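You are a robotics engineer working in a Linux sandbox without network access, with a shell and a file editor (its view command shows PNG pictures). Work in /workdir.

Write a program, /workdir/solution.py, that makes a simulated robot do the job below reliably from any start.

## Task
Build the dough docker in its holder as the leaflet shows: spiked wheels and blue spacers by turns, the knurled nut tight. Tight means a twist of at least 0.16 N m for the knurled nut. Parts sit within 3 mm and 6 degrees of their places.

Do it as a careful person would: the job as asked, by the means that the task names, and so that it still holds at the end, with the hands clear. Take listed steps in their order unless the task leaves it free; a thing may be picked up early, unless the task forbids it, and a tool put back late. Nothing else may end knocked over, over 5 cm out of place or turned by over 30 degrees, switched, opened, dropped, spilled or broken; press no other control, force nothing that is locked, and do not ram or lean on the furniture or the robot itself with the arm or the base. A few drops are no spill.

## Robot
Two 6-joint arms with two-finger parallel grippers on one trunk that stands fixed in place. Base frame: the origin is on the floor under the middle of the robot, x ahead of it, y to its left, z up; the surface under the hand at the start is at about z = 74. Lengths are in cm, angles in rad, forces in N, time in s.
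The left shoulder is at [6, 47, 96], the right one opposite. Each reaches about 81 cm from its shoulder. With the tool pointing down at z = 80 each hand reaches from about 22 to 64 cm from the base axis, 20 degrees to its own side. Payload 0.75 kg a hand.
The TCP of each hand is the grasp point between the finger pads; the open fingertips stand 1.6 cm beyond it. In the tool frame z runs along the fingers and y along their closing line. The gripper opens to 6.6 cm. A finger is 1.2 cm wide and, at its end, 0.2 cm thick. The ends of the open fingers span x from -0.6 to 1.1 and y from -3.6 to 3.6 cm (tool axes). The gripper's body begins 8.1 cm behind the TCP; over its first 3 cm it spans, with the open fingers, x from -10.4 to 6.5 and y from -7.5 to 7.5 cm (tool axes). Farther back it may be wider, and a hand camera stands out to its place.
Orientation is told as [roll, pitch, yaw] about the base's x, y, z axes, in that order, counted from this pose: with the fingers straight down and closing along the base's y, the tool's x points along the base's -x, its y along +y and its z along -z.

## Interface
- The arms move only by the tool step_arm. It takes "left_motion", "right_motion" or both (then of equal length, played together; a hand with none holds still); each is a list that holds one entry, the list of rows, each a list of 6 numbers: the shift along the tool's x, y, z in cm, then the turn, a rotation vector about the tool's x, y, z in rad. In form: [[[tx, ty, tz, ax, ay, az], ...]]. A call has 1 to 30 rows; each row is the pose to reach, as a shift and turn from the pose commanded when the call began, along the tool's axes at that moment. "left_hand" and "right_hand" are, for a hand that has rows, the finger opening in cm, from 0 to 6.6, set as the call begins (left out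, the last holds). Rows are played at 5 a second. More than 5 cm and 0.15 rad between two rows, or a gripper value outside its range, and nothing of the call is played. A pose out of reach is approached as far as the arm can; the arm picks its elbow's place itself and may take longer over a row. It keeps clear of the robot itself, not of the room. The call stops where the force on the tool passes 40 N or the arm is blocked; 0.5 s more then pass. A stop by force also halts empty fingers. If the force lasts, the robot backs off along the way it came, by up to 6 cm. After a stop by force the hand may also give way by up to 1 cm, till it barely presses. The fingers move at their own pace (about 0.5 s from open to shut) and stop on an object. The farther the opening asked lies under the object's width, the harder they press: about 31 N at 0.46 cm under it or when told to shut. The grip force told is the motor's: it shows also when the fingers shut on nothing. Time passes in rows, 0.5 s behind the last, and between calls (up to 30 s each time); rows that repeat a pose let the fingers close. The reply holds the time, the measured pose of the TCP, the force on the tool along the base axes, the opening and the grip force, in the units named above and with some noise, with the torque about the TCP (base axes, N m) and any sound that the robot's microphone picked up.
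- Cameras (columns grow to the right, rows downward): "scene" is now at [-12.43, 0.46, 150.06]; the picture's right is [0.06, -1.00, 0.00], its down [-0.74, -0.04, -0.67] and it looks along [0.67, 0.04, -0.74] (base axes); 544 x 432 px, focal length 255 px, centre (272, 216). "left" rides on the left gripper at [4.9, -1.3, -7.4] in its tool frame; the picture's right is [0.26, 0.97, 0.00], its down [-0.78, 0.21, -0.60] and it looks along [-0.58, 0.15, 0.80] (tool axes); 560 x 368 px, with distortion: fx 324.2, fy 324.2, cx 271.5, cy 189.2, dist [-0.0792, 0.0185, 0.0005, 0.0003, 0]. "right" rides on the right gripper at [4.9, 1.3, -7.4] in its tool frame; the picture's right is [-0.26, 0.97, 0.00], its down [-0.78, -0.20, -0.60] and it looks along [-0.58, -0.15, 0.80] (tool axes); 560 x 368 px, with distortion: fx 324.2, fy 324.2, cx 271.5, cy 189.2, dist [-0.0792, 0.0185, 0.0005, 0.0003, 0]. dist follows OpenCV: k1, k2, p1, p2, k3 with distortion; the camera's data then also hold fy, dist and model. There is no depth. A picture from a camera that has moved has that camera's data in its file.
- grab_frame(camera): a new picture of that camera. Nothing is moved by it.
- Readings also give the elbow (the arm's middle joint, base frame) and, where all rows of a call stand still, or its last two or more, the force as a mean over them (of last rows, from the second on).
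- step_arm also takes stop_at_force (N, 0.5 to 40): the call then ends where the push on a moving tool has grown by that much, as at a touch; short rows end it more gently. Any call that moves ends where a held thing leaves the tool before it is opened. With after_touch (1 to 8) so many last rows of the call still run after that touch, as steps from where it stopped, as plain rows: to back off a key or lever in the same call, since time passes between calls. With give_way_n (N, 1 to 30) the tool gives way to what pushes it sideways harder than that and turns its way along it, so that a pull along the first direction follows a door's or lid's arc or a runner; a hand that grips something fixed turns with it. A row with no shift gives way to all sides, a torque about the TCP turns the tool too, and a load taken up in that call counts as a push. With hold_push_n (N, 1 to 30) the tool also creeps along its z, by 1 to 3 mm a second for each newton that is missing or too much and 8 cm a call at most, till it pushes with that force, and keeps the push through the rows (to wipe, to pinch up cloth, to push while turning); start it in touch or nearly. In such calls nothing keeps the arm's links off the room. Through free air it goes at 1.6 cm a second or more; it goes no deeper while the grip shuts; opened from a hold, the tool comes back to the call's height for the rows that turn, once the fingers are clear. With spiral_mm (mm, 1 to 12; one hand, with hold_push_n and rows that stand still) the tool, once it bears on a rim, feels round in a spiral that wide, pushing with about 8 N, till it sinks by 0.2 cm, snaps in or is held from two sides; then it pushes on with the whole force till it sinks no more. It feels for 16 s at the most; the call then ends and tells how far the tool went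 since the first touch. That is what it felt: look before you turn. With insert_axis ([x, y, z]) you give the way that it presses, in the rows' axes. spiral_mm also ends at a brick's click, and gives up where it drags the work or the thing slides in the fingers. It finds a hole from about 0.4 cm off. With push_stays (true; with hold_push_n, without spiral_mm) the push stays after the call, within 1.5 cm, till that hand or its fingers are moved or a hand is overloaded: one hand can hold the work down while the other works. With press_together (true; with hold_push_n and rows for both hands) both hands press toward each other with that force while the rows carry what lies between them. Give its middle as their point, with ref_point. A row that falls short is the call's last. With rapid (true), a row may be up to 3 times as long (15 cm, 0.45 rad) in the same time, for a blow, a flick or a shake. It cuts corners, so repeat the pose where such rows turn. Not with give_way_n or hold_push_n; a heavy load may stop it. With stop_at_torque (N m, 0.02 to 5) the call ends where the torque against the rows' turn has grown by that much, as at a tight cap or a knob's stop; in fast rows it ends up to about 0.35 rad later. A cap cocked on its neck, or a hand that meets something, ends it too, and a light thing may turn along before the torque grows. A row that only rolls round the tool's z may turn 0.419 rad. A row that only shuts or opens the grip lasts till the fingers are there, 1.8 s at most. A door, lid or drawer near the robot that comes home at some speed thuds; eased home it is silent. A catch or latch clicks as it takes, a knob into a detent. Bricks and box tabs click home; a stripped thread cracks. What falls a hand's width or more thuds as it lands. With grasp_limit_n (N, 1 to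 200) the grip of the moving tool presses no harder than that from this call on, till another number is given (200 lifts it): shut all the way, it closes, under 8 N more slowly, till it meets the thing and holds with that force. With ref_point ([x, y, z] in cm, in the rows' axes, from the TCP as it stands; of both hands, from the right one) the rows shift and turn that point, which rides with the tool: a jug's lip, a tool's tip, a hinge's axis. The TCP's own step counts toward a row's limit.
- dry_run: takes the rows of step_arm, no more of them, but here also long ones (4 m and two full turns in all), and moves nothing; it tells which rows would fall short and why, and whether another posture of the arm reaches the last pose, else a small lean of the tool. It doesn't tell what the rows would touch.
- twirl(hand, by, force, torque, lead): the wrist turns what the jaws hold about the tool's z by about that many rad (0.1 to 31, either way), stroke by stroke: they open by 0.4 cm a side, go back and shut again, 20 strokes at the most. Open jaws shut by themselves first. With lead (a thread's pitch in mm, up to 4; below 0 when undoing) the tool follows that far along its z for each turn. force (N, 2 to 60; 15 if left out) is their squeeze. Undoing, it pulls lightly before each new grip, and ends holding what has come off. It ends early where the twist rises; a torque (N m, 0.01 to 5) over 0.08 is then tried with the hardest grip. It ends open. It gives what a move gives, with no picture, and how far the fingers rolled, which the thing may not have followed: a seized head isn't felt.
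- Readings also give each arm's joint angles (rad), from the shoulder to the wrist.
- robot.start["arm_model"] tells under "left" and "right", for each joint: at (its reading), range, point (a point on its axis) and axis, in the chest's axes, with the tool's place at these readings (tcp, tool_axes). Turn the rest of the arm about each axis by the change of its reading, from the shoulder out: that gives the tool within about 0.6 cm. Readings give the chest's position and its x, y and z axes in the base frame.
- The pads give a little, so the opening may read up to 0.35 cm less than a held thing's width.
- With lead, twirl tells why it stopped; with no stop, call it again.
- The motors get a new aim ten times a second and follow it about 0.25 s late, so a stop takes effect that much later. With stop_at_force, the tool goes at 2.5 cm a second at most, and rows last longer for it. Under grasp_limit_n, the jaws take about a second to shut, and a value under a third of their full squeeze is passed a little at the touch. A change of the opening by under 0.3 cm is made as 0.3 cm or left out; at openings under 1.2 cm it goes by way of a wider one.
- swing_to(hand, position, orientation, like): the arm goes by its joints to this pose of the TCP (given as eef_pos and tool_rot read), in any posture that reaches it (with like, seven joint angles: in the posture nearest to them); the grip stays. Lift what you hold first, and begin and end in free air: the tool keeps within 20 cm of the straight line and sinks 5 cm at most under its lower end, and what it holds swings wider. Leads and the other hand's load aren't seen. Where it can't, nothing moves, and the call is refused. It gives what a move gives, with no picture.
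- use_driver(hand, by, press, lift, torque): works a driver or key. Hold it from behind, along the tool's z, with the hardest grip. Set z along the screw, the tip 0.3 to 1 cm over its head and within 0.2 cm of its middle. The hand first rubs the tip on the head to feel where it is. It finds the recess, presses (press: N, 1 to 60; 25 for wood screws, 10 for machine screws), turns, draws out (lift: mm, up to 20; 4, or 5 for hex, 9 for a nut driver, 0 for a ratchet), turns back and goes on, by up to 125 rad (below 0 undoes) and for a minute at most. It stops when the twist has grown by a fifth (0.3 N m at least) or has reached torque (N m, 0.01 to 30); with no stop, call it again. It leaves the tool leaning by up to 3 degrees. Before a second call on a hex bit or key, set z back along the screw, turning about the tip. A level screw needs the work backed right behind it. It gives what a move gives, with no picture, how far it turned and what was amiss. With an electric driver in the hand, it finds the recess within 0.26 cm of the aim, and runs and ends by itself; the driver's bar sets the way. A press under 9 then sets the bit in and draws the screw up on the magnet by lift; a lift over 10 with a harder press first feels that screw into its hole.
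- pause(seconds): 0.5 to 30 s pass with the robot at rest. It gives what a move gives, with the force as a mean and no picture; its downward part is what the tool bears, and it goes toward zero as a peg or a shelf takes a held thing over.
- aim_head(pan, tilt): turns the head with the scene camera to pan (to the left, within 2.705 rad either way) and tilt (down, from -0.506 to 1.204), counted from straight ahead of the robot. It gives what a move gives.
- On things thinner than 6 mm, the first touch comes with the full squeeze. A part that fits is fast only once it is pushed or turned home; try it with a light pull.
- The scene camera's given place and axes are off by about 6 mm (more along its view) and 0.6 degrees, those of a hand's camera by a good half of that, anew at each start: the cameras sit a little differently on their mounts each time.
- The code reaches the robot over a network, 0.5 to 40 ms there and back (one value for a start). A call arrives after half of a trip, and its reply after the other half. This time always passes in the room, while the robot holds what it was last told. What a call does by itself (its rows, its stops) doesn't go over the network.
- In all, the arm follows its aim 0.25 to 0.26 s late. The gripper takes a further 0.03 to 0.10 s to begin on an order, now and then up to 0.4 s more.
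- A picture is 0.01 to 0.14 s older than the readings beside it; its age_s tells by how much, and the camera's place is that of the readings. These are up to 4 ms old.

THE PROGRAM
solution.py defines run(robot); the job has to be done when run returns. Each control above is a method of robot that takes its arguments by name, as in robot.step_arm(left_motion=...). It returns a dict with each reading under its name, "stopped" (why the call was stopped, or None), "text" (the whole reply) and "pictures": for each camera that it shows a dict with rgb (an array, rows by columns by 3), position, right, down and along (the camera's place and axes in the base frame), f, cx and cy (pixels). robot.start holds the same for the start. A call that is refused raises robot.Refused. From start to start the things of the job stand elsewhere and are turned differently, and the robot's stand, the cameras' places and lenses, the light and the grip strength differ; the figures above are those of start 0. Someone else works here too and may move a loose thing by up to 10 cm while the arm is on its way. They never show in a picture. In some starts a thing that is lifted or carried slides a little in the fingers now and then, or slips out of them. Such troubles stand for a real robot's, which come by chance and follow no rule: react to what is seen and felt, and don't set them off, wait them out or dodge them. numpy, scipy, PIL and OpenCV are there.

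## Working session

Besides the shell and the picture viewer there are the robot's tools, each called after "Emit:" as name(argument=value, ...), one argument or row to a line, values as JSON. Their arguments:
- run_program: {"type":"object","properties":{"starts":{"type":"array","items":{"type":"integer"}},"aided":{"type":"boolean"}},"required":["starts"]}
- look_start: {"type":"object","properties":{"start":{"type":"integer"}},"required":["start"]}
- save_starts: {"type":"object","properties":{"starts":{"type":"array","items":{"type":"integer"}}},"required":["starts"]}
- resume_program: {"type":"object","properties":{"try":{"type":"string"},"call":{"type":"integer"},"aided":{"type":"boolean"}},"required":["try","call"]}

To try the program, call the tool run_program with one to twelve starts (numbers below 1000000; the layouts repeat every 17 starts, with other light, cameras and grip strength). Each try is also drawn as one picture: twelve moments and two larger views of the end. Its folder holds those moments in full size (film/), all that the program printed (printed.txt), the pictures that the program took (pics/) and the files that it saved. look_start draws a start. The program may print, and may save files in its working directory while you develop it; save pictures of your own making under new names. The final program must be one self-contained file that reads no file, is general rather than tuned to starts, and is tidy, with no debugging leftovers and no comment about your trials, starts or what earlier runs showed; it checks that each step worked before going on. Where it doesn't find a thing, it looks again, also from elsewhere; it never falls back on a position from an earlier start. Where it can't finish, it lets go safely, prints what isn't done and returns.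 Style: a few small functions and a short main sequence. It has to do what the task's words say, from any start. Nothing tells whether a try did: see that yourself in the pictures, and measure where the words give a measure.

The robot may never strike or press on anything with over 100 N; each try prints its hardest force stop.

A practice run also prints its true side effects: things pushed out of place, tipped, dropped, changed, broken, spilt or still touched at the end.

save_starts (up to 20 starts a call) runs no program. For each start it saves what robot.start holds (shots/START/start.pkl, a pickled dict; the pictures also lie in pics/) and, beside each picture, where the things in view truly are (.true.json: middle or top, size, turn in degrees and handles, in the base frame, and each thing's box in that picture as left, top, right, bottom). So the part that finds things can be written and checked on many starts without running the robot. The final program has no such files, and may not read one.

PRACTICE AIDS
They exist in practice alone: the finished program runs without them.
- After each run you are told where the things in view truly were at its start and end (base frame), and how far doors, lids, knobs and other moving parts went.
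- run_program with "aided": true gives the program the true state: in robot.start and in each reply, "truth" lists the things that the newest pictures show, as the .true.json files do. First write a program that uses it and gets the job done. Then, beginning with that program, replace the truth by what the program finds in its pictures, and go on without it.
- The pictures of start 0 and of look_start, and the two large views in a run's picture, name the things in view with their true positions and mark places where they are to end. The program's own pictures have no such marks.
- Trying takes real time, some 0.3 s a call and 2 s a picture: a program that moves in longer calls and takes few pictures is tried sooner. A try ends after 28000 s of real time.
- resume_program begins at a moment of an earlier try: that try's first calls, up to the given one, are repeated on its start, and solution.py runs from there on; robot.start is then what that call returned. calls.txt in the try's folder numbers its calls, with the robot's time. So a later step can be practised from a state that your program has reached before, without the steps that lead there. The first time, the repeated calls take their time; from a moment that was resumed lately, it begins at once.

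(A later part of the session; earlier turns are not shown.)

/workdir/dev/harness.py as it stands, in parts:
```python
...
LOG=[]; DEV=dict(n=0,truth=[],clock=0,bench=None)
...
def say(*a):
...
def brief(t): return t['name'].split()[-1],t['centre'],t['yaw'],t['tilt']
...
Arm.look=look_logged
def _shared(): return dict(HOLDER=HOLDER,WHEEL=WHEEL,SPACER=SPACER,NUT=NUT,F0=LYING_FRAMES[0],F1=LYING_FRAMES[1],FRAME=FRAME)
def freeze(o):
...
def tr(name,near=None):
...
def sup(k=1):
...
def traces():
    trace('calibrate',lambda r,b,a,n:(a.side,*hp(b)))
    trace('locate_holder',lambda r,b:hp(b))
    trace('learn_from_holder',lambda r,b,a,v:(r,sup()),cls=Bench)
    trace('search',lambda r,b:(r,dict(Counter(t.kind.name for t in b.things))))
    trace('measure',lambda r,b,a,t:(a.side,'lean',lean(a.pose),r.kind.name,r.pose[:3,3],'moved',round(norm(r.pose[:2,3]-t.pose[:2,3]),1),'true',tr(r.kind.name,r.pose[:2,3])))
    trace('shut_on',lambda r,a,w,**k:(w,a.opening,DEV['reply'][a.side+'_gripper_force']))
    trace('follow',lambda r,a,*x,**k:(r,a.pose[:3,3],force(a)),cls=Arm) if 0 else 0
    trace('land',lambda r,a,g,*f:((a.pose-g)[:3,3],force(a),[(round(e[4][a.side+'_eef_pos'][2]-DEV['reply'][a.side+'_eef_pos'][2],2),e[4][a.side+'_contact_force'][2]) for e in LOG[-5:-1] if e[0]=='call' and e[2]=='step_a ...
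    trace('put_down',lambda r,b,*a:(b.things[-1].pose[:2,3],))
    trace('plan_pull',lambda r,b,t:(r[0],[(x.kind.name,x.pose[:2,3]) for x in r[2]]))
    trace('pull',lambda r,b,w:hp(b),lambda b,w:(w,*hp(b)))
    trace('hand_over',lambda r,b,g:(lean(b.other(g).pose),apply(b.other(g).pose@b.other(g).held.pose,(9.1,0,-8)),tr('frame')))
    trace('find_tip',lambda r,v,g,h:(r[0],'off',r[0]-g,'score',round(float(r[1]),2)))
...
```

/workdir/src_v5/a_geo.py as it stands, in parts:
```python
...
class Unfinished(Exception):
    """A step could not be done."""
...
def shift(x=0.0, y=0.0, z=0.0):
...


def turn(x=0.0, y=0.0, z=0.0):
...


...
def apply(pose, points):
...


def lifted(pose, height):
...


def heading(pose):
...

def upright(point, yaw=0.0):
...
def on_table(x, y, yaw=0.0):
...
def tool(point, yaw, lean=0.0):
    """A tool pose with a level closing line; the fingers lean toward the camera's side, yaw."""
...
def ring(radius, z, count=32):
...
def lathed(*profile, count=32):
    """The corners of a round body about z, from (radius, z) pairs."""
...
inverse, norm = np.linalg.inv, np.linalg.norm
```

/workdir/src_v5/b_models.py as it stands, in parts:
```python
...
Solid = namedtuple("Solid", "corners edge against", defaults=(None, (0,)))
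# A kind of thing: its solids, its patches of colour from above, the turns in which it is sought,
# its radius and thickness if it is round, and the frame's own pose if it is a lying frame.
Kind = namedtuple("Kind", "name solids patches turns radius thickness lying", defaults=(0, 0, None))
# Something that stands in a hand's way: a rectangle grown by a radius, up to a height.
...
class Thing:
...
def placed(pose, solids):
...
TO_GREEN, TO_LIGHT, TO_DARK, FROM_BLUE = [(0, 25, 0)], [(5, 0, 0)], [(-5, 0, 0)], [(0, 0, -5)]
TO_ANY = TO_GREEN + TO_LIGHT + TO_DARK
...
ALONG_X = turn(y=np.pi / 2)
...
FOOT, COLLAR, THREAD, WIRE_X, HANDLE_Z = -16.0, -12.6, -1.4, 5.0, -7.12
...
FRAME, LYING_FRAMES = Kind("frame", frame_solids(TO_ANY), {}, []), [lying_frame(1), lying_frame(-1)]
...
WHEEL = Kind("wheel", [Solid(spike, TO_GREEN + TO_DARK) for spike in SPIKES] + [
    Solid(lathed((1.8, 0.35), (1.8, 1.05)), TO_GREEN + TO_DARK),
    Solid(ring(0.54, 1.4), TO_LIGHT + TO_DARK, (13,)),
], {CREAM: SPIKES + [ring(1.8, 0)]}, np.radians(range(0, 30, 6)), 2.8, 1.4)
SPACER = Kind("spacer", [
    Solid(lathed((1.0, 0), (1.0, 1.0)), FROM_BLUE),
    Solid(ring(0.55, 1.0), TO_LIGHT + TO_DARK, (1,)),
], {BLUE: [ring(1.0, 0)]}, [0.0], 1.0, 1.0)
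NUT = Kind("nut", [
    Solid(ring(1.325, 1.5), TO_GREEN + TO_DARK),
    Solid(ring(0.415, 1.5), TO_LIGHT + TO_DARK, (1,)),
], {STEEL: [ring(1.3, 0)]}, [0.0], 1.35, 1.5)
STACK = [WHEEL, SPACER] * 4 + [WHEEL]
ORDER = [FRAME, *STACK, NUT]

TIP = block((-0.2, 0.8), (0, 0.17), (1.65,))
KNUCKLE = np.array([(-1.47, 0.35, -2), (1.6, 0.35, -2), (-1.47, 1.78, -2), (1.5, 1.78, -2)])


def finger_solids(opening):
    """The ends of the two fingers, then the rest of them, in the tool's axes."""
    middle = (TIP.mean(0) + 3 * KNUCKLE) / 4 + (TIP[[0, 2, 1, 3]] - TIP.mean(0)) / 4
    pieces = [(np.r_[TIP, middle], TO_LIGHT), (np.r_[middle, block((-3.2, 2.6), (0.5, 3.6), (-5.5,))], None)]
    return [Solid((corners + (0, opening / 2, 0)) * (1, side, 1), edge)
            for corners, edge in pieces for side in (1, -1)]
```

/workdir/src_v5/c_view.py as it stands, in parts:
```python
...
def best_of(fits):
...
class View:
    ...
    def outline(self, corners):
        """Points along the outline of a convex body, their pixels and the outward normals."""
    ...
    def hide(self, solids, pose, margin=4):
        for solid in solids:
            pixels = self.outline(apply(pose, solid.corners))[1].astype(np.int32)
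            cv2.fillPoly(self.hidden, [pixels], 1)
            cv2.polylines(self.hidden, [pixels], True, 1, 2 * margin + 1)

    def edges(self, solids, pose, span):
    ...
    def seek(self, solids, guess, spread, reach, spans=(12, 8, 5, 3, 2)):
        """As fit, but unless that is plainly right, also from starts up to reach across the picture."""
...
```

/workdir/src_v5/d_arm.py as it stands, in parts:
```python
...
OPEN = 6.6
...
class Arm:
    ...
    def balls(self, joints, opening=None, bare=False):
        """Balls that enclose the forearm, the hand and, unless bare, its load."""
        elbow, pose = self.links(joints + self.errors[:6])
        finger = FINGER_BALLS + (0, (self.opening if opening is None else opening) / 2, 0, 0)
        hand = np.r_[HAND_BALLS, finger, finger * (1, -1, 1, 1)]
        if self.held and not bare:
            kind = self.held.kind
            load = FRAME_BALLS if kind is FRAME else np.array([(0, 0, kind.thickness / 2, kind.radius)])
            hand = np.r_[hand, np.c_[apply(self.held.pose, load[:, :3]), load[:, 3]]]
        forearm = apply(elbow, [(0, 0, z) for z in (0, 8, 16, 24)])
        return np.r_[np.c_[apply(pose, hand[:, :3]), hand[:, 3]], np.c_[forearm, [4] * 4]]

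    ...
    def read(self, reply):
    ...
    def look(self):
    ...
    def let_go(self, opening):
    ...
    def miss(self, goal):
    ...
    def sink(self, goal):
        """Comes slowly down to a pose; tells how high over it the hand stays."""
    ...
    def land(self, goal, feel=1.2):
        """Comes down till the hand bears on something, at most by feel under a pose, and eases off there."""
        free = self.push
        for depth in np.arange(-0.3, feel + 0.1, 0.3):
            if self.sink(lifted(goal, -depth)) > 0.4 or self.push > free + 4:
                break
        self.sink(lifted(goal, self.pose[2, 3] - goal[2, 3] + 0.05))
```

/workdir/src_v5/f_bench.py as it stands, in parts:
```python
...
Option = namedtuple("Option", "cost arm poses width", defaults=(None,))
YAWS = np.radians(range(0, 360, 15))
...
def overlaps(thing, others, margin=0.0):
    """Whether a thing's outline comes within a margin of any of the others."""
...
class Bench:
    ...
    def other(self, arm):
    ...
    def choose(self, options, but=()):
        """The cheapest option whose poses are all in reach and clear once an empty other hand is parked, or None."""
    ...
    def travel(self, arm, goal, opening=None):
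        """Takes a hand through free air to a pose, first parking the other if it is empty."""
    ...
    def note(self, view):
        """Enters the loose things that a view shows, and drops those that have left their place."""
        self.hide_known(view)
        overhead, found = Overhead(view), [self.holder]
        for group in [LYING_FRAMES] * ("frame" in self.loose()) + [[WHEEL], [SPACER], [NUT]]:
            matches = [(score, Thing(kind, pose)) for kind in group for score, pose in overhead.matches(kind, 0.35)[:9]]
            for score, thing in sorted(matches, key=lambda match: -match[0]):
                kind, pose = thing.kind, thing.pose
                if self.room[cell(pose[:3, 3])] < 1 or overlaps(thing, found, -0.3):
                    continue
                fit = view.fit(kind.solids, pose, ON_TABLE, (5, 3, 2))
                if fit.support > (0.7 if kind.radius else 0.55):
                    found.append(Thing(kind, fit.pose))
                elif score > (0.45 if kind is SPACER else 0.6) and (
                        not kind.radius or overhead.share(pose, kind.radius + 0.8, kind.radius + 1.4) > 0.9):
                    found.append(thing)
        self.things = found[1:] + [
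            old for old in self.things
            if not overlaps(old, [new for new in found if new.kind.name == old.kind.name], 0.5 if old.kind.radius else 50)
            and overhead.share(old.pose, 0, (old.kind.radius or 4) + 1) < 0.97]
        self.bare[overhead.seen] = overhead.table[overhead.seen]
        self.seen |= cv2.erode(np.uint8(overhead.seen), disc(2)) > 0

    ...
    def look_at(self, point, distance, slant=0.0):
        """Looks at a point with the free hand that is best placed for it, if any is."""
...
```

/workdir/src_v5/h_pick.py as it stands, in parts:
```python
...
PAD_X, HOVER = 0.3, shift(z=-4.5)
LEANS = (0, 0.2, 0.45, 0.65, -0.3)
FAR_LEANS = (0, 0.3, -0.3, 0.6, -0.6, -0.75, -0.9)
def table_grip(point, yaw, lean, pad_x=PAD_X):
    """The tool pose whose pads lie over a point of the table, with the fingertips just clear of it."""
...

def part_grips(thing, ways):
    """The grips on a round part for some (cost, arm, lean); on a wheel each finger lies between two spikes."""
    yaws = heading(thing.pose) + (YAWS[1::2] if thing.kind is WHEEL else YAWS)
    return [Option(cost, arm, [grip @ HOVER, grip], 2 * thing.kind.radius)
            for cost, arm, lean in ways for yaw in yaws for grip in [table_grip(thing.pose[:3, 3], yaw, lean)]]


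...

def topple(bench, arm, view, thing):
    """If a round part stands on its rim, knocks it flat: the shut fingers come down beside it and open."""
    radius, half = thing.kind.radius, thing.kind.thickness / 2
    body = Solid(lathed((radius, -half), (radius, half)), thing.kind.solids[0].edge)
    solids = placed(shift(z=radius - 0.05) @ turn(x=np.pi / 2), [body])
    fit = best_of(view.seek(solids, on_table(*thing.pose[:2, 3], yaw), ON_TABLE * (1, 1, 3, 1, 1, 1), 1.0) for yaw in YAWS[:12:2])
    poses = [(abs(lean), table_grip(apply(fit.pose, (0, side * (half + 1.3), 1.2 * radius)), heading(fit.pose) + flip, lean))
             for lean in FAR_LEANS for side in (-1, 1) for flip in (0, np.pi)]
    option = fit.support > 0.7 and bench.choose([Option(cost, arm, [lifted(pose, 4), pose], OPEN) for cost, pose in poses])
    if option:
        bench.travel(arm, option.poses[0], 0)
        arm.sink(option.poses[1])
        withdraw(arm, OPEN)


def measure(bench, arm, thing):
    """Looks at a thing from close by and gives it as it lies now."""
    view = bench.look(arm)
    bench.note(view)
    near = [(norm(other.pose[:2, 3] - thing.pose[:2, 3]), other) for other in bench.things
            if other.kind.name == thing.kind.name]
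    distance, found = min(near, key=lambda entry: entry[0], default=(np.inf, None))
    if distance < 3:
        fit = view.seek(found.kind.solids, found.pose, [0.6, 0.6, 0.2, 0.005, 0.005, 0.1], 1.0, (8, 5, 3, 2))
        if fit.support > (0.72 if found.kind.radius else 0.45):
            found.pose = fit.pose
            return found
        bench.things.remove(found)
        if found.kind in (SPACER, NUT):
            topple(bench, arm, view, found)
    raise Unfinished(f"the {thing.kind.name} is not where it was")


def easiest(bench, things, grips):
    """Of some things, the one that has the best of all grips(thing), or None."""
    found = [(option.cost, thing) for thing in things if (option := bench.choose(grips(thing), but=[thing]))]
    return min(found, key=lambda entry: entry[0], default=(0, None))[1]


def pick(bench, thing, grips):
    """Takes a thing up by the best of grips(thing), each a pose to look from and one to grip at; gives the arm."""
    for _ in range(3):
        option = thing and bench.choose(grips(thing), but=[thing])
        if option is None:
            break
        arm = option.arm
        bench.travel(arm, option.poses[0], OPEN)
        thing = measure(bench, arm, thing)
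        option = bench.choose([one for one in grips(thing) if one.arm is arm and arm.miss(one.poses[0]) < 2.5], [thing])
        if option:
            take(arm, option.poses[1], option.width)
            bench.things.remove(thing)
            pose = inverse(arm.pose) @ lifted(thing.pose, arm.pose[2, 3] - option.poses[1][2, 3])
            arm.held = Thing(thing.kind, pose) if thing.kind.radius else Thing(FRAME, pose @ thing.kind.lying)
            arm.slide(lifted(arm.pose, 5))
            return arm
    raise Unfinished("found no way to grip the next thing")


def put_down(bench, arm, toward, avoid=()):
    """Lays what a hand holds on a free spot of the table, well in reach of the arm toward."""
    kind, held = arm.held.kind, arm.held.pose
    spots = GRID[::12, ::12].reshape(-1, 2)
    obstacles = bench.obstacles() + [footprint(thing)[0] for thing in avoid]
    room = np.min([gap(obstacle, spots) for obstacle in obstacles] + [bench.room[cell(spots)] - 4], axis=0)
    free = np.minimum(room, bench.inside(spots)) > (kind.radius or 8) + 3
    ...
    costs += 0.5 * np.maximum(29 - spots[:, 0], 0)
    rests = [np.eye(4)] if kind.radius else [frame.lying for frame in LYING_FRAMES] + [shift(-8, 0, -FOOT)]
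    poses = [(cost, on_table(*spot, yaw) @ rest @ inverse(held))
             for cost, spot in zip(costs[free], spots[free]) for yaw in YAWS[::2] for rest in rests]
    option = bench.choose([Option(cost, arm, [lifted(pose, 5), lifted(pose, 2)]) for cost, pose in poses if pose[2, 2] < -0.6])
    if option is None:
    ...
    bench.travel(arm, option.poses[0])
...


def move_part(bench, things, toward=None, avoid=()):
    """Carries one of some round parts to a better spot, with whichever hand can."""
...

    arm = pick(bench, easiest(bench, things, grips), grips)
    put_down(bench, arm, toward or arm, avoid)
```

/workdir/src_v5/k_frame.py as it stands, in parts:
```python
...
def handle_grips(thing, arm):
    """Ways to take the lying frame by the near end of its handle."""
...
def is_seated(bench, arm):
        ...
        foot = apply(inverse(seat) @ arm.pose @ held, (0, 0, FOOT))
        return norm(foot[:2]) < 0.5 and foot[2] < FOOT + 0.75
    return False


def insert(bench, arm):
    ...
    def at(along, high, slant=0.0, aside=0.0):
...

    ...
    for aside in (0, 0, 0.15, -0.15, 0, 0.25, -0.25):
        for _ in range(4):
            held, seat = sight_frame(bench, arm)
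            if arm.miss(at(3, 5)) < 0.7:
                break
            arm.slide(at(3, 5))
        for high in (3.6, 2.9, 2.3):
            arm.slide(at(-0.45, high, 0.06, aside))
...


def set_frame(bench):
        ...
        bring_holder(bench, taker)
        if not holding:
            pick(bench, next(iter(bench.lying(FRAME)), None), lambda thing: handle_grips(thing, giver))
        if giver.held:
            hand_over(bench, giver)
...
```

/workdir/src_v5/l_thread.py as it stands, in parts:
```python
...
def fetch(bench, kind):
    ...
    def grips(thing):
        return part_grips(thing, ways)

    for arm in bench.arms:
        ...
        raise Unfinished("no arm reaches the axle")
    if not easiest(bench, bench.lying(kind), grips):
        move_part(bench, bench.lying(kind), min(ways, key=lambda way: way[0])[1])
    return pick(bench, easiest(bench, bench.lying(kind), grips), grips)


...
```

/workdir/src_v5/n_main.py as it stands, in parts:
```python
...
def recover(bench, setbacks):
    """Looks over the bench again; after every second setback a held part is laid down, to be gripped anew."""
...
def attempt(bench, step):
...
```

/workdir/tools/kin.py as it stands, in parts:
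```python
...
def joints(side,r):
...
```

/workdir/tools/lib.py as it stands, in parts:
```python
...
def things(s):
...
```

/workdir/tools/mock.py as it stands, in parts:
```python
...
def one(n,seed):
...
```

View /workdir/v/a.png

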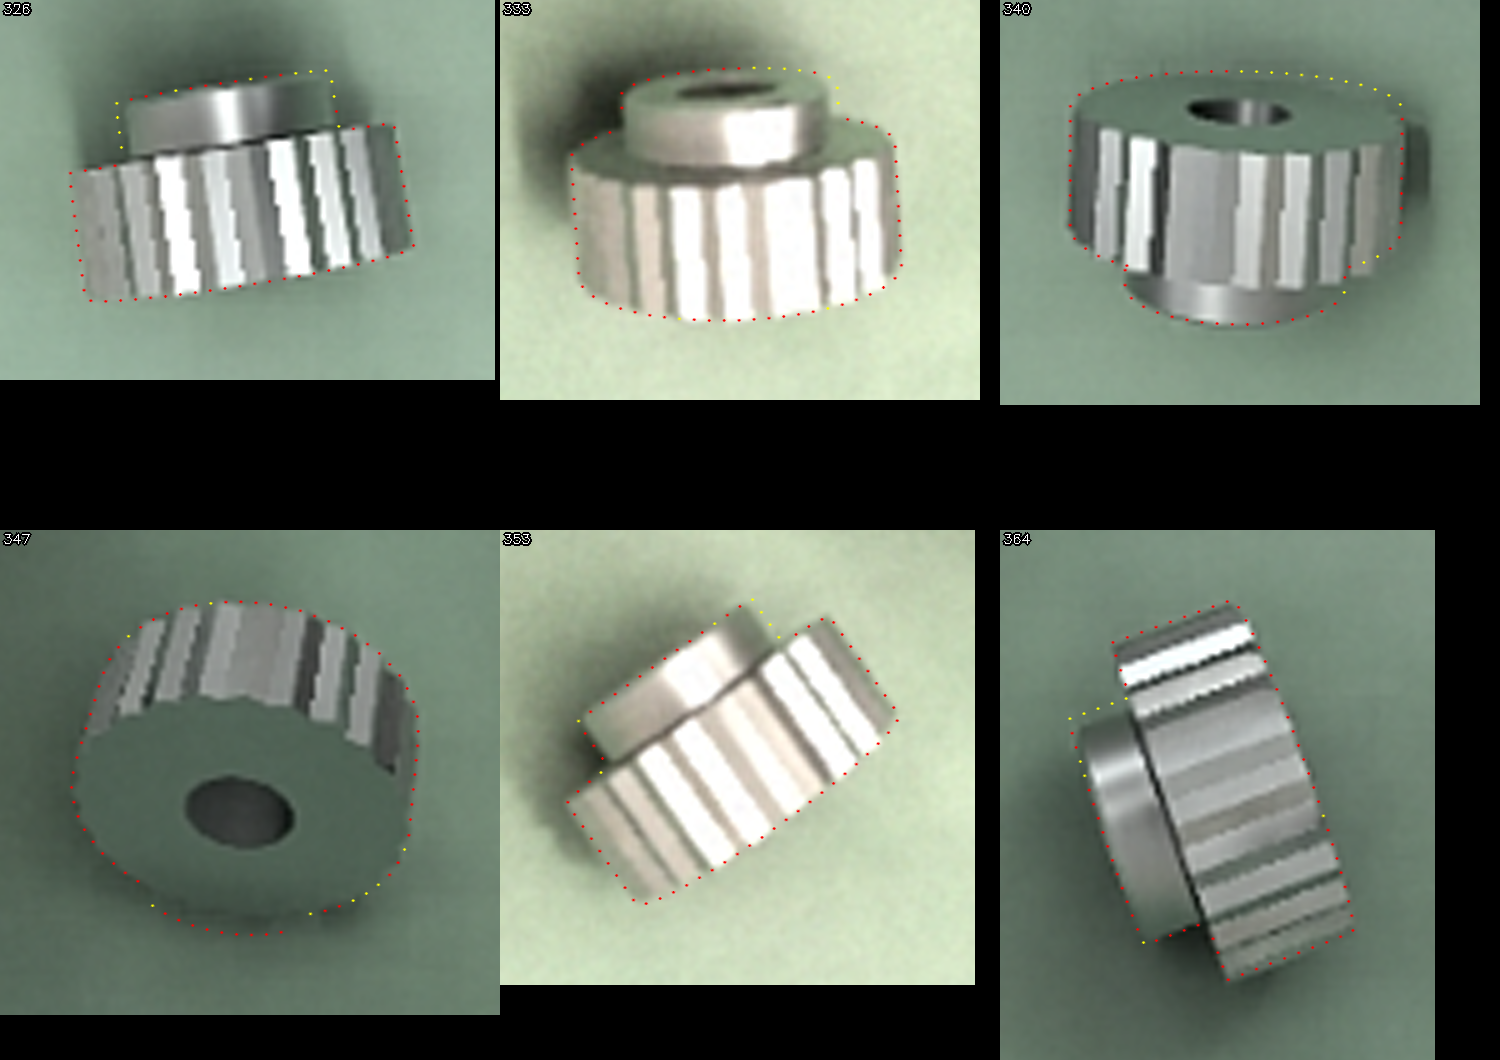

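```bash
cd /workdir && python3 - <<'EOF'
import re
def sub(f,a,b):
    s=open('src/'+f).read(); assert s.count(a)==1,(f,a,s.count(a)); open('src/'+f,'w').write(s.replace(a,b))
sub('c_view.py','''        for solid in solids:
            pixels = self.outline(apply(pose, solid.corners))[1].astype(np.int32)
            cv2.fillPoly(self.hidden, [pixels], 1)
            cv2.polylines(self.hidden, [pixels], True, 1, 2 * margin + 1)
''','''        for solid in placed(pose, solids):
            if apply(inverse(self.pose), solid.corners)[:, 2].min() > -1:
                pixels = self.outline(solid.corners)[1].astype(np.int32)
                cv2.fillPoly(self.hidden, [pixels], 1)
                cv2.polylines(self.hidden, [pixels], True, 1, 2 * margin + 1)
''')
sub('d_arm.py','''        free = self.push
        for depth in np.arange(-0.3, feel + 0.1, 0.3):
            if self.sink(lifted(goal, -depth)) > 0.4 or self.push > free + 4:
                break
''','''        free = self.push
        for depth in np.arange(-0.3, feel + 0.1, 0.3):
            before = self.pose[2, 3]
            lag = self.sink(lifted(goal, -depth))
            if self.push > free + 7 or (lag > 0.3 and before - self.pose[2, 3] < 0.12):
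                break
''')
sub('k_frame.py','norm(foot[:2]) < 0.5 and','norm(foot[:2]) < 1.4 and')
# kinds
sub('b_models.py','''# its radius and thickness if it is round, and the frame's own pose if it is a lying frame.
Kind = namedtuple("Kind", "name solids patches turns radius thickness lying", defaults=(0, 0, None))''',
'''# its radius and height if it is round, and the pose in which the part lies if it is not upright.
Kind = namedtuple("Kind", "name solids patches turns radius height lying", defaults=(0, 0, np.eye(4)))''')
sub('b_models.py','''STACK = [WHEEL, SPACER] * 4 + [WHEEL]
ORDER = [FRAME, *STACK, NUT]
''','''STACK = [WHEEL, SPACER] * 4 + [WHEEL]
ORDER = [FRAME, *STACK, NUT]
UPRIGHT = {kind.name: kind for kind in ORDER}


def on_rim(kind, solids):
    lying = shift(-kind.height / 2, 0, kind.radius) @ ALONG_X
    return kind._replace(solids=placed(lying, solids), turns=np.radians(range(0, 360, 30)),
                         height=2 * kind.radius, lying=lying)


NUT_ON_HEAD = NUT._replace(lying=shift(z=NUT.height) @ turn(x=np.pi), solids=[
    Solid(ring(1.325, 1.0), TO_GREEN + TO_DARK),
    Solid(lathed((0.85, 1.0), (0.85, 1.5)), TO_LIGHT + TO_DARK, (0, 1)),
    Solid(ring(0.415, 1.5), TO_LIGHT + TO_DARK, (2,))])
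# The ways in which each thing may come to lie.
RESTS = {"frame": LYING_FRAMES, "wheel": [WHEEL], "spacer": [SPACER, on_rim(SPACER, SPACER.solids[:1])],
         "nut": [NUT, NUT_ON_HEAD, on_rim(NUT, [Solid(lathed((0.85, 0), (0.85, 0.5)), TO_ANY),
                                                Solid(lathed((1.35, 0.5), (1.35, 1.5)), TO_ANY)])]}
''')
for f in ('d_arm.py','f_bench.py','l_thread.py'):
    s=open('src/'+f).read(); open('src/'+f,'w').write(s.replace('.thickness','.height'))
s=open('src/h_pick.py').read()
a=s.index('def topple'); b=s.index('def easiest')
s=s[:a]+'''def measure(bench, arm, thing):
    """Looks at a thing from close by and gives it as it lies now."""
    view = bench.look(arm)
    bench.note(view)
    near = [other for other in bench.lying(thing.kind) if norm(other.pose[:2, 3] - thing.pose[:2, 3]) < 3]
    if near:
        found = min(near, key=lambda other: norm(other.pose[:2, 3] - thing.pose[:2, 3]))
        others = [(kind, found.pose @ turn(z=yaw)) for kind in RESTS[thing.kind.name] for yaw in kind.turns]
        for guesses in ([(found.kind, found.pose)], others if thing.kind.radius else []):
            fits = [(view.seek(kind.solids, pose, [0.6, 0.6, 0.2, 0.005, 0.005, 0.1], 1.0, (8, 5, 3, 2)), kind)
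                    for kind, pose in guesses]
            fit, kind = max(fits, key=lambda entry: entry[0].support, default=(best_of([]), None))
            if fit.support > (0.72 if found.kind.radius else 0.45):
                found.kind, found.pose = kind, fit.pose
                return found
        bench.things.remove(found)
    raise Unfinished(f"the {thing.kind.name} is not where it was")


'''+s[b:]
open('src/h_pick.py','w').write(s)
sub('h_pick.py','''def part_grips(thing, ways):
    """The grips on a round part for some (cost, arm, lean); on a wheel each finger lies between two spikes."""
    yaws = heading(thing.pose) + (YAWS[1::2] if thing.kind is WHEEL else YAWS)
    return [Option(cost, arm, [grip @ HOVER, grip], 2 * thing.kind.radius)
            for cost, arm, lean in ways for yaw in yaws for grip in [table_grip(thing.pose[:3, 3], yaw, lean)]]
''','''def righting(kind, held):
    """The lean that has a part in the hand most nearly upright, and by how much that falls short."""
    x, _, z = held[:3, 2] * (1 if kind.name == "nut" else -np.sign(held[2, 2]))
    lean = np.clip(np.arctan2(x, -z), min(FAR_LEANS), max(LEANS))
    return lean, np.arccos(min(1, x * np.sin(lean) - z * np.cos(lean)))


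def part_grips(thing, ways):
    """The grips on a round part for some (cost, arm, lean), best those that can set it upright.

    On a wheel each finger lies between two spikes.
    """
    yaws = heading(thing.pose) + (YAWS[1::2] if thing.kind is WHEEL else YAWS)
    grips = [(cost, arm, table_grip(thing.pose[:3, 3], yaw, lean)) for cost, arm, lean in ways for yaw in yaws]
    return [Option(cost + 20 * righting(thing.kind, inverse(grip) @ thing.pose @ thing.kind.lying)[1], arm,
                   [grip @ HOVER, grip], 2 * thing.kind.radius) for cost, arm, grip in grips]
''')
sub('h_pick.py','''    """Takes a thing up by the best of grips(thing), each a pose to look from and one to grip at; gives the arm."""
    for _ in range(3):
        option = thing and bench.choose(grips(thing), but=[thing])
        if option is None:
            break
''','''    """Takes a thing up by the best of grips(thing), each a pose to look from and one to grip at.

    Gives the arm that holds it, or None if there is no such grip.
    """
    for _ in range(4):
        option = thing and bench.choose(grips(thing), but=[thing])
        if option is None:
            return None
''')
sub('h_pick.py','''        option = bench.choose([one for one in grips(thing) if one.arm is arm and arm.miss(one.poses[0]) < 2.5], [thing])
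        if option:
''','''        options = grips(thing)
        least = min((one.cost for one in options), default=0)
        option = bench.choose([one for one in options if one.arm is arm and arm.miss(one.poses[0]) < 2.5
                               and one.cost < max(option.cost, least + 2) + 2], [thing])
        if option:
''')
sub('h_pick.py','''            arm.held = Thing(thing.kind, pose) if thing.kind.radius else Thing(FRAME, pose @ thing.kind.lying)
''','''            arm.held = Thing(UPRIGHT[thing.kind.name], pose @ thing.kind.lying)
''')
sub('h_pick.py','''    raise Unfinished("found no way to grip the next thing")''','''    raise Unfinished(f"found no good grip on the {thing.kind.name}")''')
sub('h_pick.py','''    rests = [np.eye(4)] if kind.radius else [frame.lying for frame in LYING_FRAMES] + [shift(-8, 0, -FOOT)]
    poses = [(cost, on_table(*spot, yaw) @ rest @ inverse(held))
             for cost, spot in zip(costs[free], spots[free]) for yaw in YAWS[::2] for rest in rests]
''','''    rests = ([table_grip(np.zeros(3), 0, righting(kind, held)[0])] if kind.radius else
             [lying @ inverse(held) for lying in [frame.lying for frame in LYING_FRAMES] + [shift(-8, 0, -FOOT)]])
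    poses = [(cost, on_table(*spot, yaw) @ rest)
             for cost, spot in zip(costs[free], spots[free]) for yaw in YAWS[::2] for rest in rests]
''')
sub('h_pick.py','''    arm = pick(bench, easiest(bench, things, grips), grips)
    put_down''','''    arm = pick(bench, easiest(bench, things, grips), grips)
    if arm is None:
        raise Unfinished("no part is to be had that is needed now")
    put_down''')
sub('l_thread.py','''        return part_grips(thing, ways)
''','''        return part_grips(thing, ways if thing.kind is kind else [])
''')
sub('l_thread.py','''    if not easiest(bench, bench.lying(kind), grips):
        move_part(bench, bench.lying(kind), min(ways, key=lambda way: way[0])[1])
    return pick(bench, easiest(bench, bench.lying(kind), grips), grips)
''','''    for _ in range(4):
        if arm := pick(bench, easiest(bench, bench.lying(kind), grips), grips):
            return arm
        move_part(bench, bench.lying(kind), min(ways, key=lambda way: way[0])[1])
    raise Unfinished(f"no {kind.name} has come to lie upright and in reach")
''')
sub('k_frame.py','''        if not holding:
            pick(bench, next(iter(bench.lying(FRAME)), None), lambda thing: handle_grips(thing, giver))
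''','''        if not (holding or pick(bench, next(iter(bench.lying(FRAME)), None), lambda thing: handle_grips(thing, giver))):
            raise Unfinished("no way to grip the frame")
''')
sub('f_bench.py','''TABLE + thing.kind.height)]''','''thing.pose[2, 3] + thing.kind.height)]''')
sub('f_bench.py','''                elif score > (0.45 if kind is SPACER else 0.6) and (''','''                elif score > (0.45 if kind is SPACER else 0.6) and not overlaps(thing, self.lying(kind), -0.3) and (''')
EOF
sed -i "/trace('topple'/d" dev/harness.py; grep -n "thickness" -r src dev/harness.py tools/mock.py; cat tools/build.py; sed -n 1,200p tools/mock.py
```

```text
import sys,glob,base64
src=''.join(open(f).read() for f in sorted(glob.glob('/workdir/src/[a-y]_*.py')))
if len(sys.argv)>1:
    cp=base64.b64encode(open(sys.argv[2],'rb').read()).decode() if len(sys.argv)>2 else ''
    src+=open('/workdir/dev/harness.py').read()+f'\nCHECKPOINT={cp!r}\n'+open(f'/workdir/dev/{sys.argv[1]}.py').read()
compile(src,'solution.py','exec'); open('/workdir/solution.py','w').write(src); print('built',len(src.split('\n')),'lines')
import sys,traceback
exec(open('/workdir/tools/lib.py').read())
np.set_printoptions(precision=1,suppress=True)
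LEAF={0:(76.3,11),1:(57.3,8),2:(54.7,4),3:(66.5,-7),4:(73.7,8),5:(54.2,-7),6:(72.2,-10),7:(61.7,0),8:(50,-1),9:(68.2,3),10:(58,-12),11:(66,5),12:(64.7,0),13:(51.5,11),14:(58.2,-5),15:(66.5,-12),16:(68,-10)}
EXTRA={2:[(SPACER,(28.5,18)),(SPACER,(26.4,10.2)),(SPACER,(24.6,-.4)),(SPACER,(23.5,4.6)),(NUT,(18.8,-4.6))],8:[(SPACER,p) for p in ((34.1,-14),(30.1,-8.5),(31.6,-1.2),(25.3,-10.6))]+[(NUT,(21.6,-30.7))],5:[(SPACER,(21.2,7.3))],6:[(SPACER,(47.8,-1.7))],13:[(NUT,(19.9,-21.2)),(SPACER,(20.5,8.6))],1:[(SPACER,(18.9,-2.4))]}
class World:
    class Refused(Exception): pass
    def __init__(s,n,seed=0):
        s.start=start(n); s.rng=rng=np.random.default_rng(seed*100+n); s.things=[]; s.t=0; s.calls=0; s.pics=0; s.on=[]; s.turned=0; s.notes=[]
        s.leaf=Obstacle(shift(LEAF[n][0]+10,LEAF[n][1]),(10,21),0,100)
        for t in things(n):
            c=np.r_[t['centre'][:2],TABLE]; y=np.radians(t['yaw']); k=t['name'].split()[-1]
            if k=='holder': s.holder=Thing(HOLDER,upright(c,y))
            elif k=='frame': s.things.append(Thing(LYING_FRAMES[int(rng.integers(2)) if seed else 0],upright(c,y)))
            elif k!='leaflet': s.things.append(Thing(dict(wheel=WHEEL,spacer=SPACER,nut=NUT)[k],upright(c,y)))
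        for k,p in EXTRA.get(n,[]):
            t=Thing(k,upright((*p,TABLE)))
            if not overlaps(t,s.things): s.things.append(t)
        def okay(t): 
            rest=[o for o in s.things+[s.holder] if o is not t]; P=apply(t.pose,np.vstack([q.corners for q in t.kind.solids]))
            return not overlaps(t,rest,1.5) and not any(overlaps(o,[t],1.5) for o in rest) and P[:,0].min()>18.5 and gap(s.leaf,P).min()>1 and abs(P[:,1]).max()<52
        for kind,cnt in ((SPACER,4),(NUT,1)):
            while sum(t.kind is kind for t in s.things)<cnt:
                t=Thing(kind,upright((s.holder.pose[0,3]-rng.uniform(10,22),s.holder.pose[1,3]+rng.uniform(-18,12),TABLE)))
                if okay(t): s.things.append(t)
        if seed:
            for t in [s.holder]+list(rng.choice(s.things,2)):
                old=t.pose
                for _ in range(200):
                    t.pose=shift(*rng.uniform(-7,7,2))@old@turn(z=rng.normal(0,.15))
                    if okay(t): break
                else: t.pose=old
        s.state={k:v for k,v in s.start.items() if k!='pictures'}; s.cmd={}; s.at={}; s.held={'left':None,'right':None}
        s.arm={a:Arm(s,a,np.zeros(12)) for a in ('left','right')}
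        for a in s.arm: s.cmd[a]=s.arm[a].aim; s.at[a]=s.cmd[a]; s.state[a+'_torque']=[0,0,0]; s.state[a+'_gripper_force']=0
    def reply(s,**k):
        for a,p in s.at.items():
            s.state[a+'_eef_pos']=p[:3,3]; s.state[a+'_tool_rot']=Rotation.from_matrix((p@turn(y=np.pi))[:3,:3]).as_euler('xyz')
        s.calls+=1; return dict(s.state,**dict(dict(stopped=None,text=''),**k))
    def aim_head(s,**k): return s.reply()
    def hand(s,a,o):
        p=s.at[a]; pad=apply(p,(.3,0,.8)); h=s.held[a]
        s.state[a+'_gripper_force']=0
        if not any(abs(o-w+.75)<.01 for w in (1,2,2.6,2.7,3.6,5.6)):
            s.state[a+'_opening']=o; s.held[a]=None
            if h and h[0] is not s.holder and not s.held['left' if a=='right' else 'right']:
                t=h[0]; seat=s.holder.pose@SEAT
                if norm(t.pose[:2,3]-seat[:2,3])<.5:
                    if t not in s.on: s.on.append(t)
                    if t in s.things: s.things.remove(t)
                elif t.kind.radius: assert t.pose[2,3]<TABLE+.5,'dropped'; s.notes.append('moved '+t.kind.name)
                else:
                    s.notes.append('frame put down'); t.kind=max(LYING_FRAMES,key=lambda K:(t.pose@inverse(K.lying))[2,2]); t.pose=t.pose@inverse(t.kind.lying)
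        elif not h:
            s.state[a+'_opening']=o
            for t in s.things+[s.holder]+[x for x in s.on if x.kind is NUT]:
                if t.kind is HOLDER: c=[(apply(t.pose@SOCKET,(0,0,1.8)),3.6)]
                elif t.kind.radius: c=[(apply(t.pose,(0,0,.7)),2*t.kind.radius)]
                else:
                    F=t.pose if t.kind is FRAME else t.pose@t.kind.lying; c=[(apply(F,(9.9,0,HANDLE_Z)),2.6),(apply(F,(0,0,-2.5)),1.)]
                for q,w in c:
                    if norm(q-pad)<1.1:
                        if t.kind.lying is not None: t.pose=t.pose@t.kind.lying; t.kind=FRAME
                        s.held[a]=(t,inverse(p)@t.pose); s.state[a+'_opening']=w-.12; s.state[a+'_gripper_force']=30
    def step_arm(s,**k):
        a='left' if 'left_motion' in k else 'right'; rows=k[a+'_motion'][0]; base=s.cmd[a]; arm=s.arm[a]; assert 1<=len(rows)<=30
        if a+'_hand' in k: assert 0<=k[a+'_hand']<=6.6; s.hand(a,k[a+'_hand'])
        s.t+=len(rows)/5+.5; out={}
        if 'spiral_mm' in k:
            t=s.held[a][0]; rows=[step_between(base,lifted(base,(s.holder.pose@SEAT)[2,3]-.55-t.pose[2,3]))]; out=dict(stopped='measured one'); base=s.cmd[a]=s.at[a]
        for r in rows:
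            p=base@moved(r); d=step_between(s.cmd[a],p); roll=norm(d[:5])<1e-6
            if norm(d[:3])>5 or norm(d[3:])>(.419 if roll else .15): raise s.Refused(f'row too long {d}')
            if not arm.reaches(p,-.02): s.notes.append('REACH '+caller()); s.cmd[a]=s.at[a]; return s.reply(text='out of reach')
            h=s.held[a]; s.cmd[a]=p; q=arm.backward(p); fr=arm.friction(q)*('spiral_mm' not in k); arm.joints=np.clip(arm.joints,q-fr,q+fr); p=s.at[a]=arm.forward(arm.joints); arm.opening=s.state[a+'_opening']
            if h and h[0] is s.holder:
                way=(p@h[1]@SOCKET-s.holder.pose@SOCKET)[:3,3]*(1,1,0); way=way*max(0,1-2/(norm(way)+1e-9)); s.holder.pose=trail(s.holder.pose,way,20)[-1].pose
                s.pulled=getattr(s,'pulled',0)+norm(way)
                for t in s.things:
                    if overlaps(t,[s.holder],-.1): s.notes.append('PUSHED '+t.kind.name)
            elif h and h[0] in s.on:
                s.turned+=d[5]; s.state[a+'_torque']=[0,0,.3 if s.turned>38 else .05]
                if s.turned>38 and 'stop_at_torque' in k: s.cmd[a]=p; return s.reply(stopped='torque; measured one')
            elif h: h[0].pose=p@h[1]
            B=arm.balls(arm.joints); held=[x[0] for x in s.held.values() if x]; pad=apply(p,(0,0,1))
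            O=[('leaf',s.leaf),('slab',ROBOT_BASE),('table',Obstacle(np.eye(4),(200,200),0,TABLE-.3))]+[('holder',o) for o in footprint(s.holder)[2*int(norm(pad-apply(s.holder.pose@SOCKET,(0,0,2)))<5):]]+[(t.kind.name,o) for t in s.things if t not in held and norm(t.pose[:3,3]-pad)>(3 if t.kind.radius else 10) for o in footprint(t)]
            if s.on: O+=[('axle',Obstacle(s.holder.pose@SOCKET,(0,0),.4,91.2))]*int(norm(pad-(s.holder.pose@SEAT)[:3,3])>6)
            for name,o in O:
                b_=gap(o,B[:,:3])+(.25*(B[:,2]-TABLE) if name=='leaf' else 0); u=B[:,2]-o.top; g=(np.hypot(np.maximum(b_,0),np.maximum(u,0))+np.minimum(np.maximum(b_,u),0)-B[:,3]).min()
                if g<-.2: s.notes.append(f'HIT {name} {caller()}')
            oa=s.arm['left' if a=='right' else 'right']; C=oa.balls(oa.joints)
            if (norm(B[:,None,:3]-C[:,:3],axis=2)-C[:,3]-B[:,None,3]).min()<0: s.notes.append('HIT arm '+caller())
        return s.reply(**out)
def caller(): return '>'.join(f.name for f in traceback.extract_stack() if f.name not in ('<module>','caller','step_arm','play','follow','attempt','run','one','<listcomp>'))
class Oracle:
    def __init__(s,w,pose): s.w,s.pose=w,pose; w.pics+=1
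    def hide(s,*a): pass
    def sees(s,p):
        q=apply(inverse(s.pose),p); return q[2]>0 and abs(q[0]/q[2])<.85 and abs(q[1]/q[2])<.57
    def seek(s,solids,guess,*a):
        c=[t for t in s.w.things+s.w.on+[s.w.holder] if t.kind.solids is solids]; t=min(c,key=lambda t:norm(t.pose[:3,3]-guess[:3,3]))
        p=t.pose
        if t.kind is FRAME and t in s.w.on: p=s.w.holder.pose@SEAT
        if t.kind is NUT and t in s.w.on: p=shift(*t.pose[:3,3])
        return Fit(p,float(norm(p[:3,3]-guess[:3,3])<2 and s.sees(apply(p,(0,0,-12) if t.kind is FRAME else (-7.5,0,2) if t.kind is HOLDER else (0,0,0)))),None)
Arm.look=lambda s:Oracle(s.robot,s.camera(s.joints,s.errors))
Bench.learn_mount=lambda s,a:True
def head_view(b):
    for a in b.arms: b.park(a)
    return Oracle(b.robot,camera_pose(b.robot.start['pictures']['scene']))
def find_leaflet(b,v): b.room=np.clip(gap(b.robot.leaf,GRID),-50,50); b.bare[:]=(GRID[...,0]>20)&(abs(GRID[...,1])<56)
Bench.find_holder=lambda s,v,sp:Fit(s.robot.holder.pose,1.,None)
def lfh(s,a,v): s.holder=Thing(HOLDER,s.robot.holder.pose); return True
Bench.learn_from_holder=lfh
Bench.learn_from_head=lambda s,v,p:lfh(s,0,0)
def note(s,v): s.things=[Thing(t.kind,t.pose) for t in s.robot.things if t.kind is not FRAME and not any(h and h[0] is t for h in s.robot.held.values())]
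def note2(s,v): note(s,v); s.seen|=norm(GRID-v.pose[:2,3],axis=2)<25
Bench.note=note2
def find_tip(views,guess,reach):
    w=views[0].w; tip=(w.holder.pose@SEAT if w.on else [t for t in w.things if t.kind is FRAME][0].pose)[:3,3]; return tip,float(all(v.sees(tip) for v in views))
Arm.land=lambda s,g,feel=0:s.sink(g)
def tops_stack(b,k,h):
    v=b.look_at(apply(b.seat,(0,0,h)),15-h,.3); return v.sees(apply(b.seat,(0,0,h)))
def sight_frame(b,a):
    v=a.look(); w=b.robot; seat=w.holder.pose@SEAT
    if not v.sees(apply(seat,(0,0,-14.6))): raise Unfinished('socket not in view')
    return inverse(a.pose)@w.held[a.side][0].pose,seat
_U=Unfinished.__init__
def one(n,seed):
    w=World(n,seed); h0=w.holder.pose; t=time.time(); run(w)
    print(f'== {n}/{seed} on {len(w.on)} t {w.t:.0f} calls {w.calls} pics {w.pics} cpu {time.time()-t:.0f} pulled {getattr(w,"pulled",0):.0f} socket {(h0@SOCKET)[:2,3]}->{(w.holder.pose@SOCKET)[:2,3]} yaw {np.degrees(heading(h0)):.0f}->{np.degrees(heading(w.holder.pose)):.0f}',dict(Counter(w.notes)),flush=True)
if __name__=='__main__':
    for a in sys.argv[1:]:
        n,_,seed=a.partition('/'); one(int(n),int(seed or 0))
```

```bash
cd /workdir && python3 - <<'EOF'
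def sub(f,a,b):
    s=open(f).read(); assert s.count(a)==1,(f,a,s.count(a)); open(f,'w').write(s.replace(a,b))
sub('src/h_pick.py','''        options = grips(thing)
        least = min((one.cost for one in options), default=0)
        option = bench.choose([one for one in options if one.arm is arm and arm.miss(one.poses[0]) < 2.5
                               and one.cost < max(option.cost, least + 2) + 2], [thing])
        if option:
''','''        option = bench.choose([one for one in grips(thing) if one.arm is arm and arm.miss(one.poses[0]) < 2.5], [thing])
        if option and thing.kind is kind:
''')
sub('src/h_pick.py','''        arm = option.arm
        bench.travel(arm, option.poses[0], OPEN)
        thing = measure''','''        arm, kind = option.arm, thing.kind
        bench.travel(arm, option.poses[0], OPEN)
        thing = measure''')
sub('tools/mock.py','if t.kind.lying is not None: t.pose','if t.kind.name=="frame" and t.kind is not FRAME: t.pose')
sub('dev/harness.py',"F1=LYING_FRAMES[1],FRAME=FRAME)","F1=LYING_FRAMES[1],FRAME=FRAME,S1=RESTS['spacer'][1],N1=RESTS['nut'][1],N2=RESTS['nut'][2])")
sub('dev/harness.py',"r.kind.name,r.pose[:3,3],'moved'","r.kind.name,[k is r.kind for k in RESTS[r.kind.name]].index(True),sup(),r.pose[:3,3],'moved'")
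EOF
cat > dev/drops.py <<'EOF'
def experiment(b):
    global righting
    rng=np.random.default_rng(int(abs(b.left.joints.sum())*1e5))
    attempt(b,survey)
    def views(name,count):
        for _ in range(count):
            thing=b.lying(UPRIGHT[name])[0]
            o=b.choose([x._replace(cost=rng.uniform(0,10)) for x in part_grips(thing,[(0,a,l) for a in b.arms for l in (0.45,0.45,0.2,0,0.65,-0.3)])],but=[thing])
            b.travel(o.arm,o.poses[0],OPEN); b.look(o.arm); LOG.append(('hover',DEV['n'],thing.pose)); say('hover',o.arm.side,lean(o.arm.pose),tr(name))
    def tries(f):
        for k in range(3):
            try: return f()
            except Unfinished as e: say('SETBACK',e); recover(b,1)
    right=righting
    righting=lambda kind,held: right(kind,held@turn(x=np.pi))
    for k in range(2):
        tries(lambda:move_part(b,b.lying(NUT))); say('flipped',k,tr('nut'))
    righting=right
    views('nut',5)
    if b.lying(NUT): b.lying(NUT)[0].kind=NUT_ON_HEAD
    _m=measure
    def m2(b,a,t):
        over=t.kind is NUT_ON_HEAD; r=_m(b,a,t)
        if over: r.kind=NUT_ON_HEAD
        return r
    globals()['measure']=m2
    for k in range(2):
        tries(lambda:move_part(b,b.lying(NUT))); say('righted',k,tr('nut'))
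    globals()['measure']=_m
    for kind in (NUT,SPACER,WHEEL,SPACER,WHEEL,SPACER):
        try:
            grips=lambda t: part_grips(t,[(abs(l-.3),a,l) for a in b.arms for l in FAR_LEANS])
            arm=pick(b,easiest(b,b.lying(kind),grips),grips)
            p=apply(b.holder.pose,(rng.uniform(-12,4),rng.uniform(-4,4),rng.uniform(7,15)))
            o=b.choose([Option(0,arm,[tool(p,y,l)],OPEN) for y in YAWS for l in (0,.4,-.4,-.7)])
            if o is None: put_down(b,arm,arm); continue
            b.travel(arm,o.poses[0]); arm.let_go(OPEN); b.look(arm); say('dropped',kind.name,p,tr(kind.name,p[:2]))
            for slant in (0,.5):
                v=b.look_at(b.holder.pose[:3,3],28,slant); LOG.append(('over',DEV['n'],b.holder.pose))
        except Exception as e: say('SETBACK',repr(e))
    say([brief(t) for t in DEV['truth']])
EOF
python3 tools/mock.py 2 5 && python3 tools/build.py drops
```

```text
The dough docker is built and its nut is tight.
== 2/0 on 11 t 458 calls 267 pics 65 cpu 7 pulled 0 socket [38.   8.5]->[38.   8.5] yaw -90->-90 {}
The dough docker is built and its nut is tight.
== 5/0 on 11 t 543 calls 292 pics 69 cpu 22 pulled 8 socket [46.7  1. ]->[44.7  9. ] yaw -94->-88 {'moved wheel': 1}
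built 1863 lines
```

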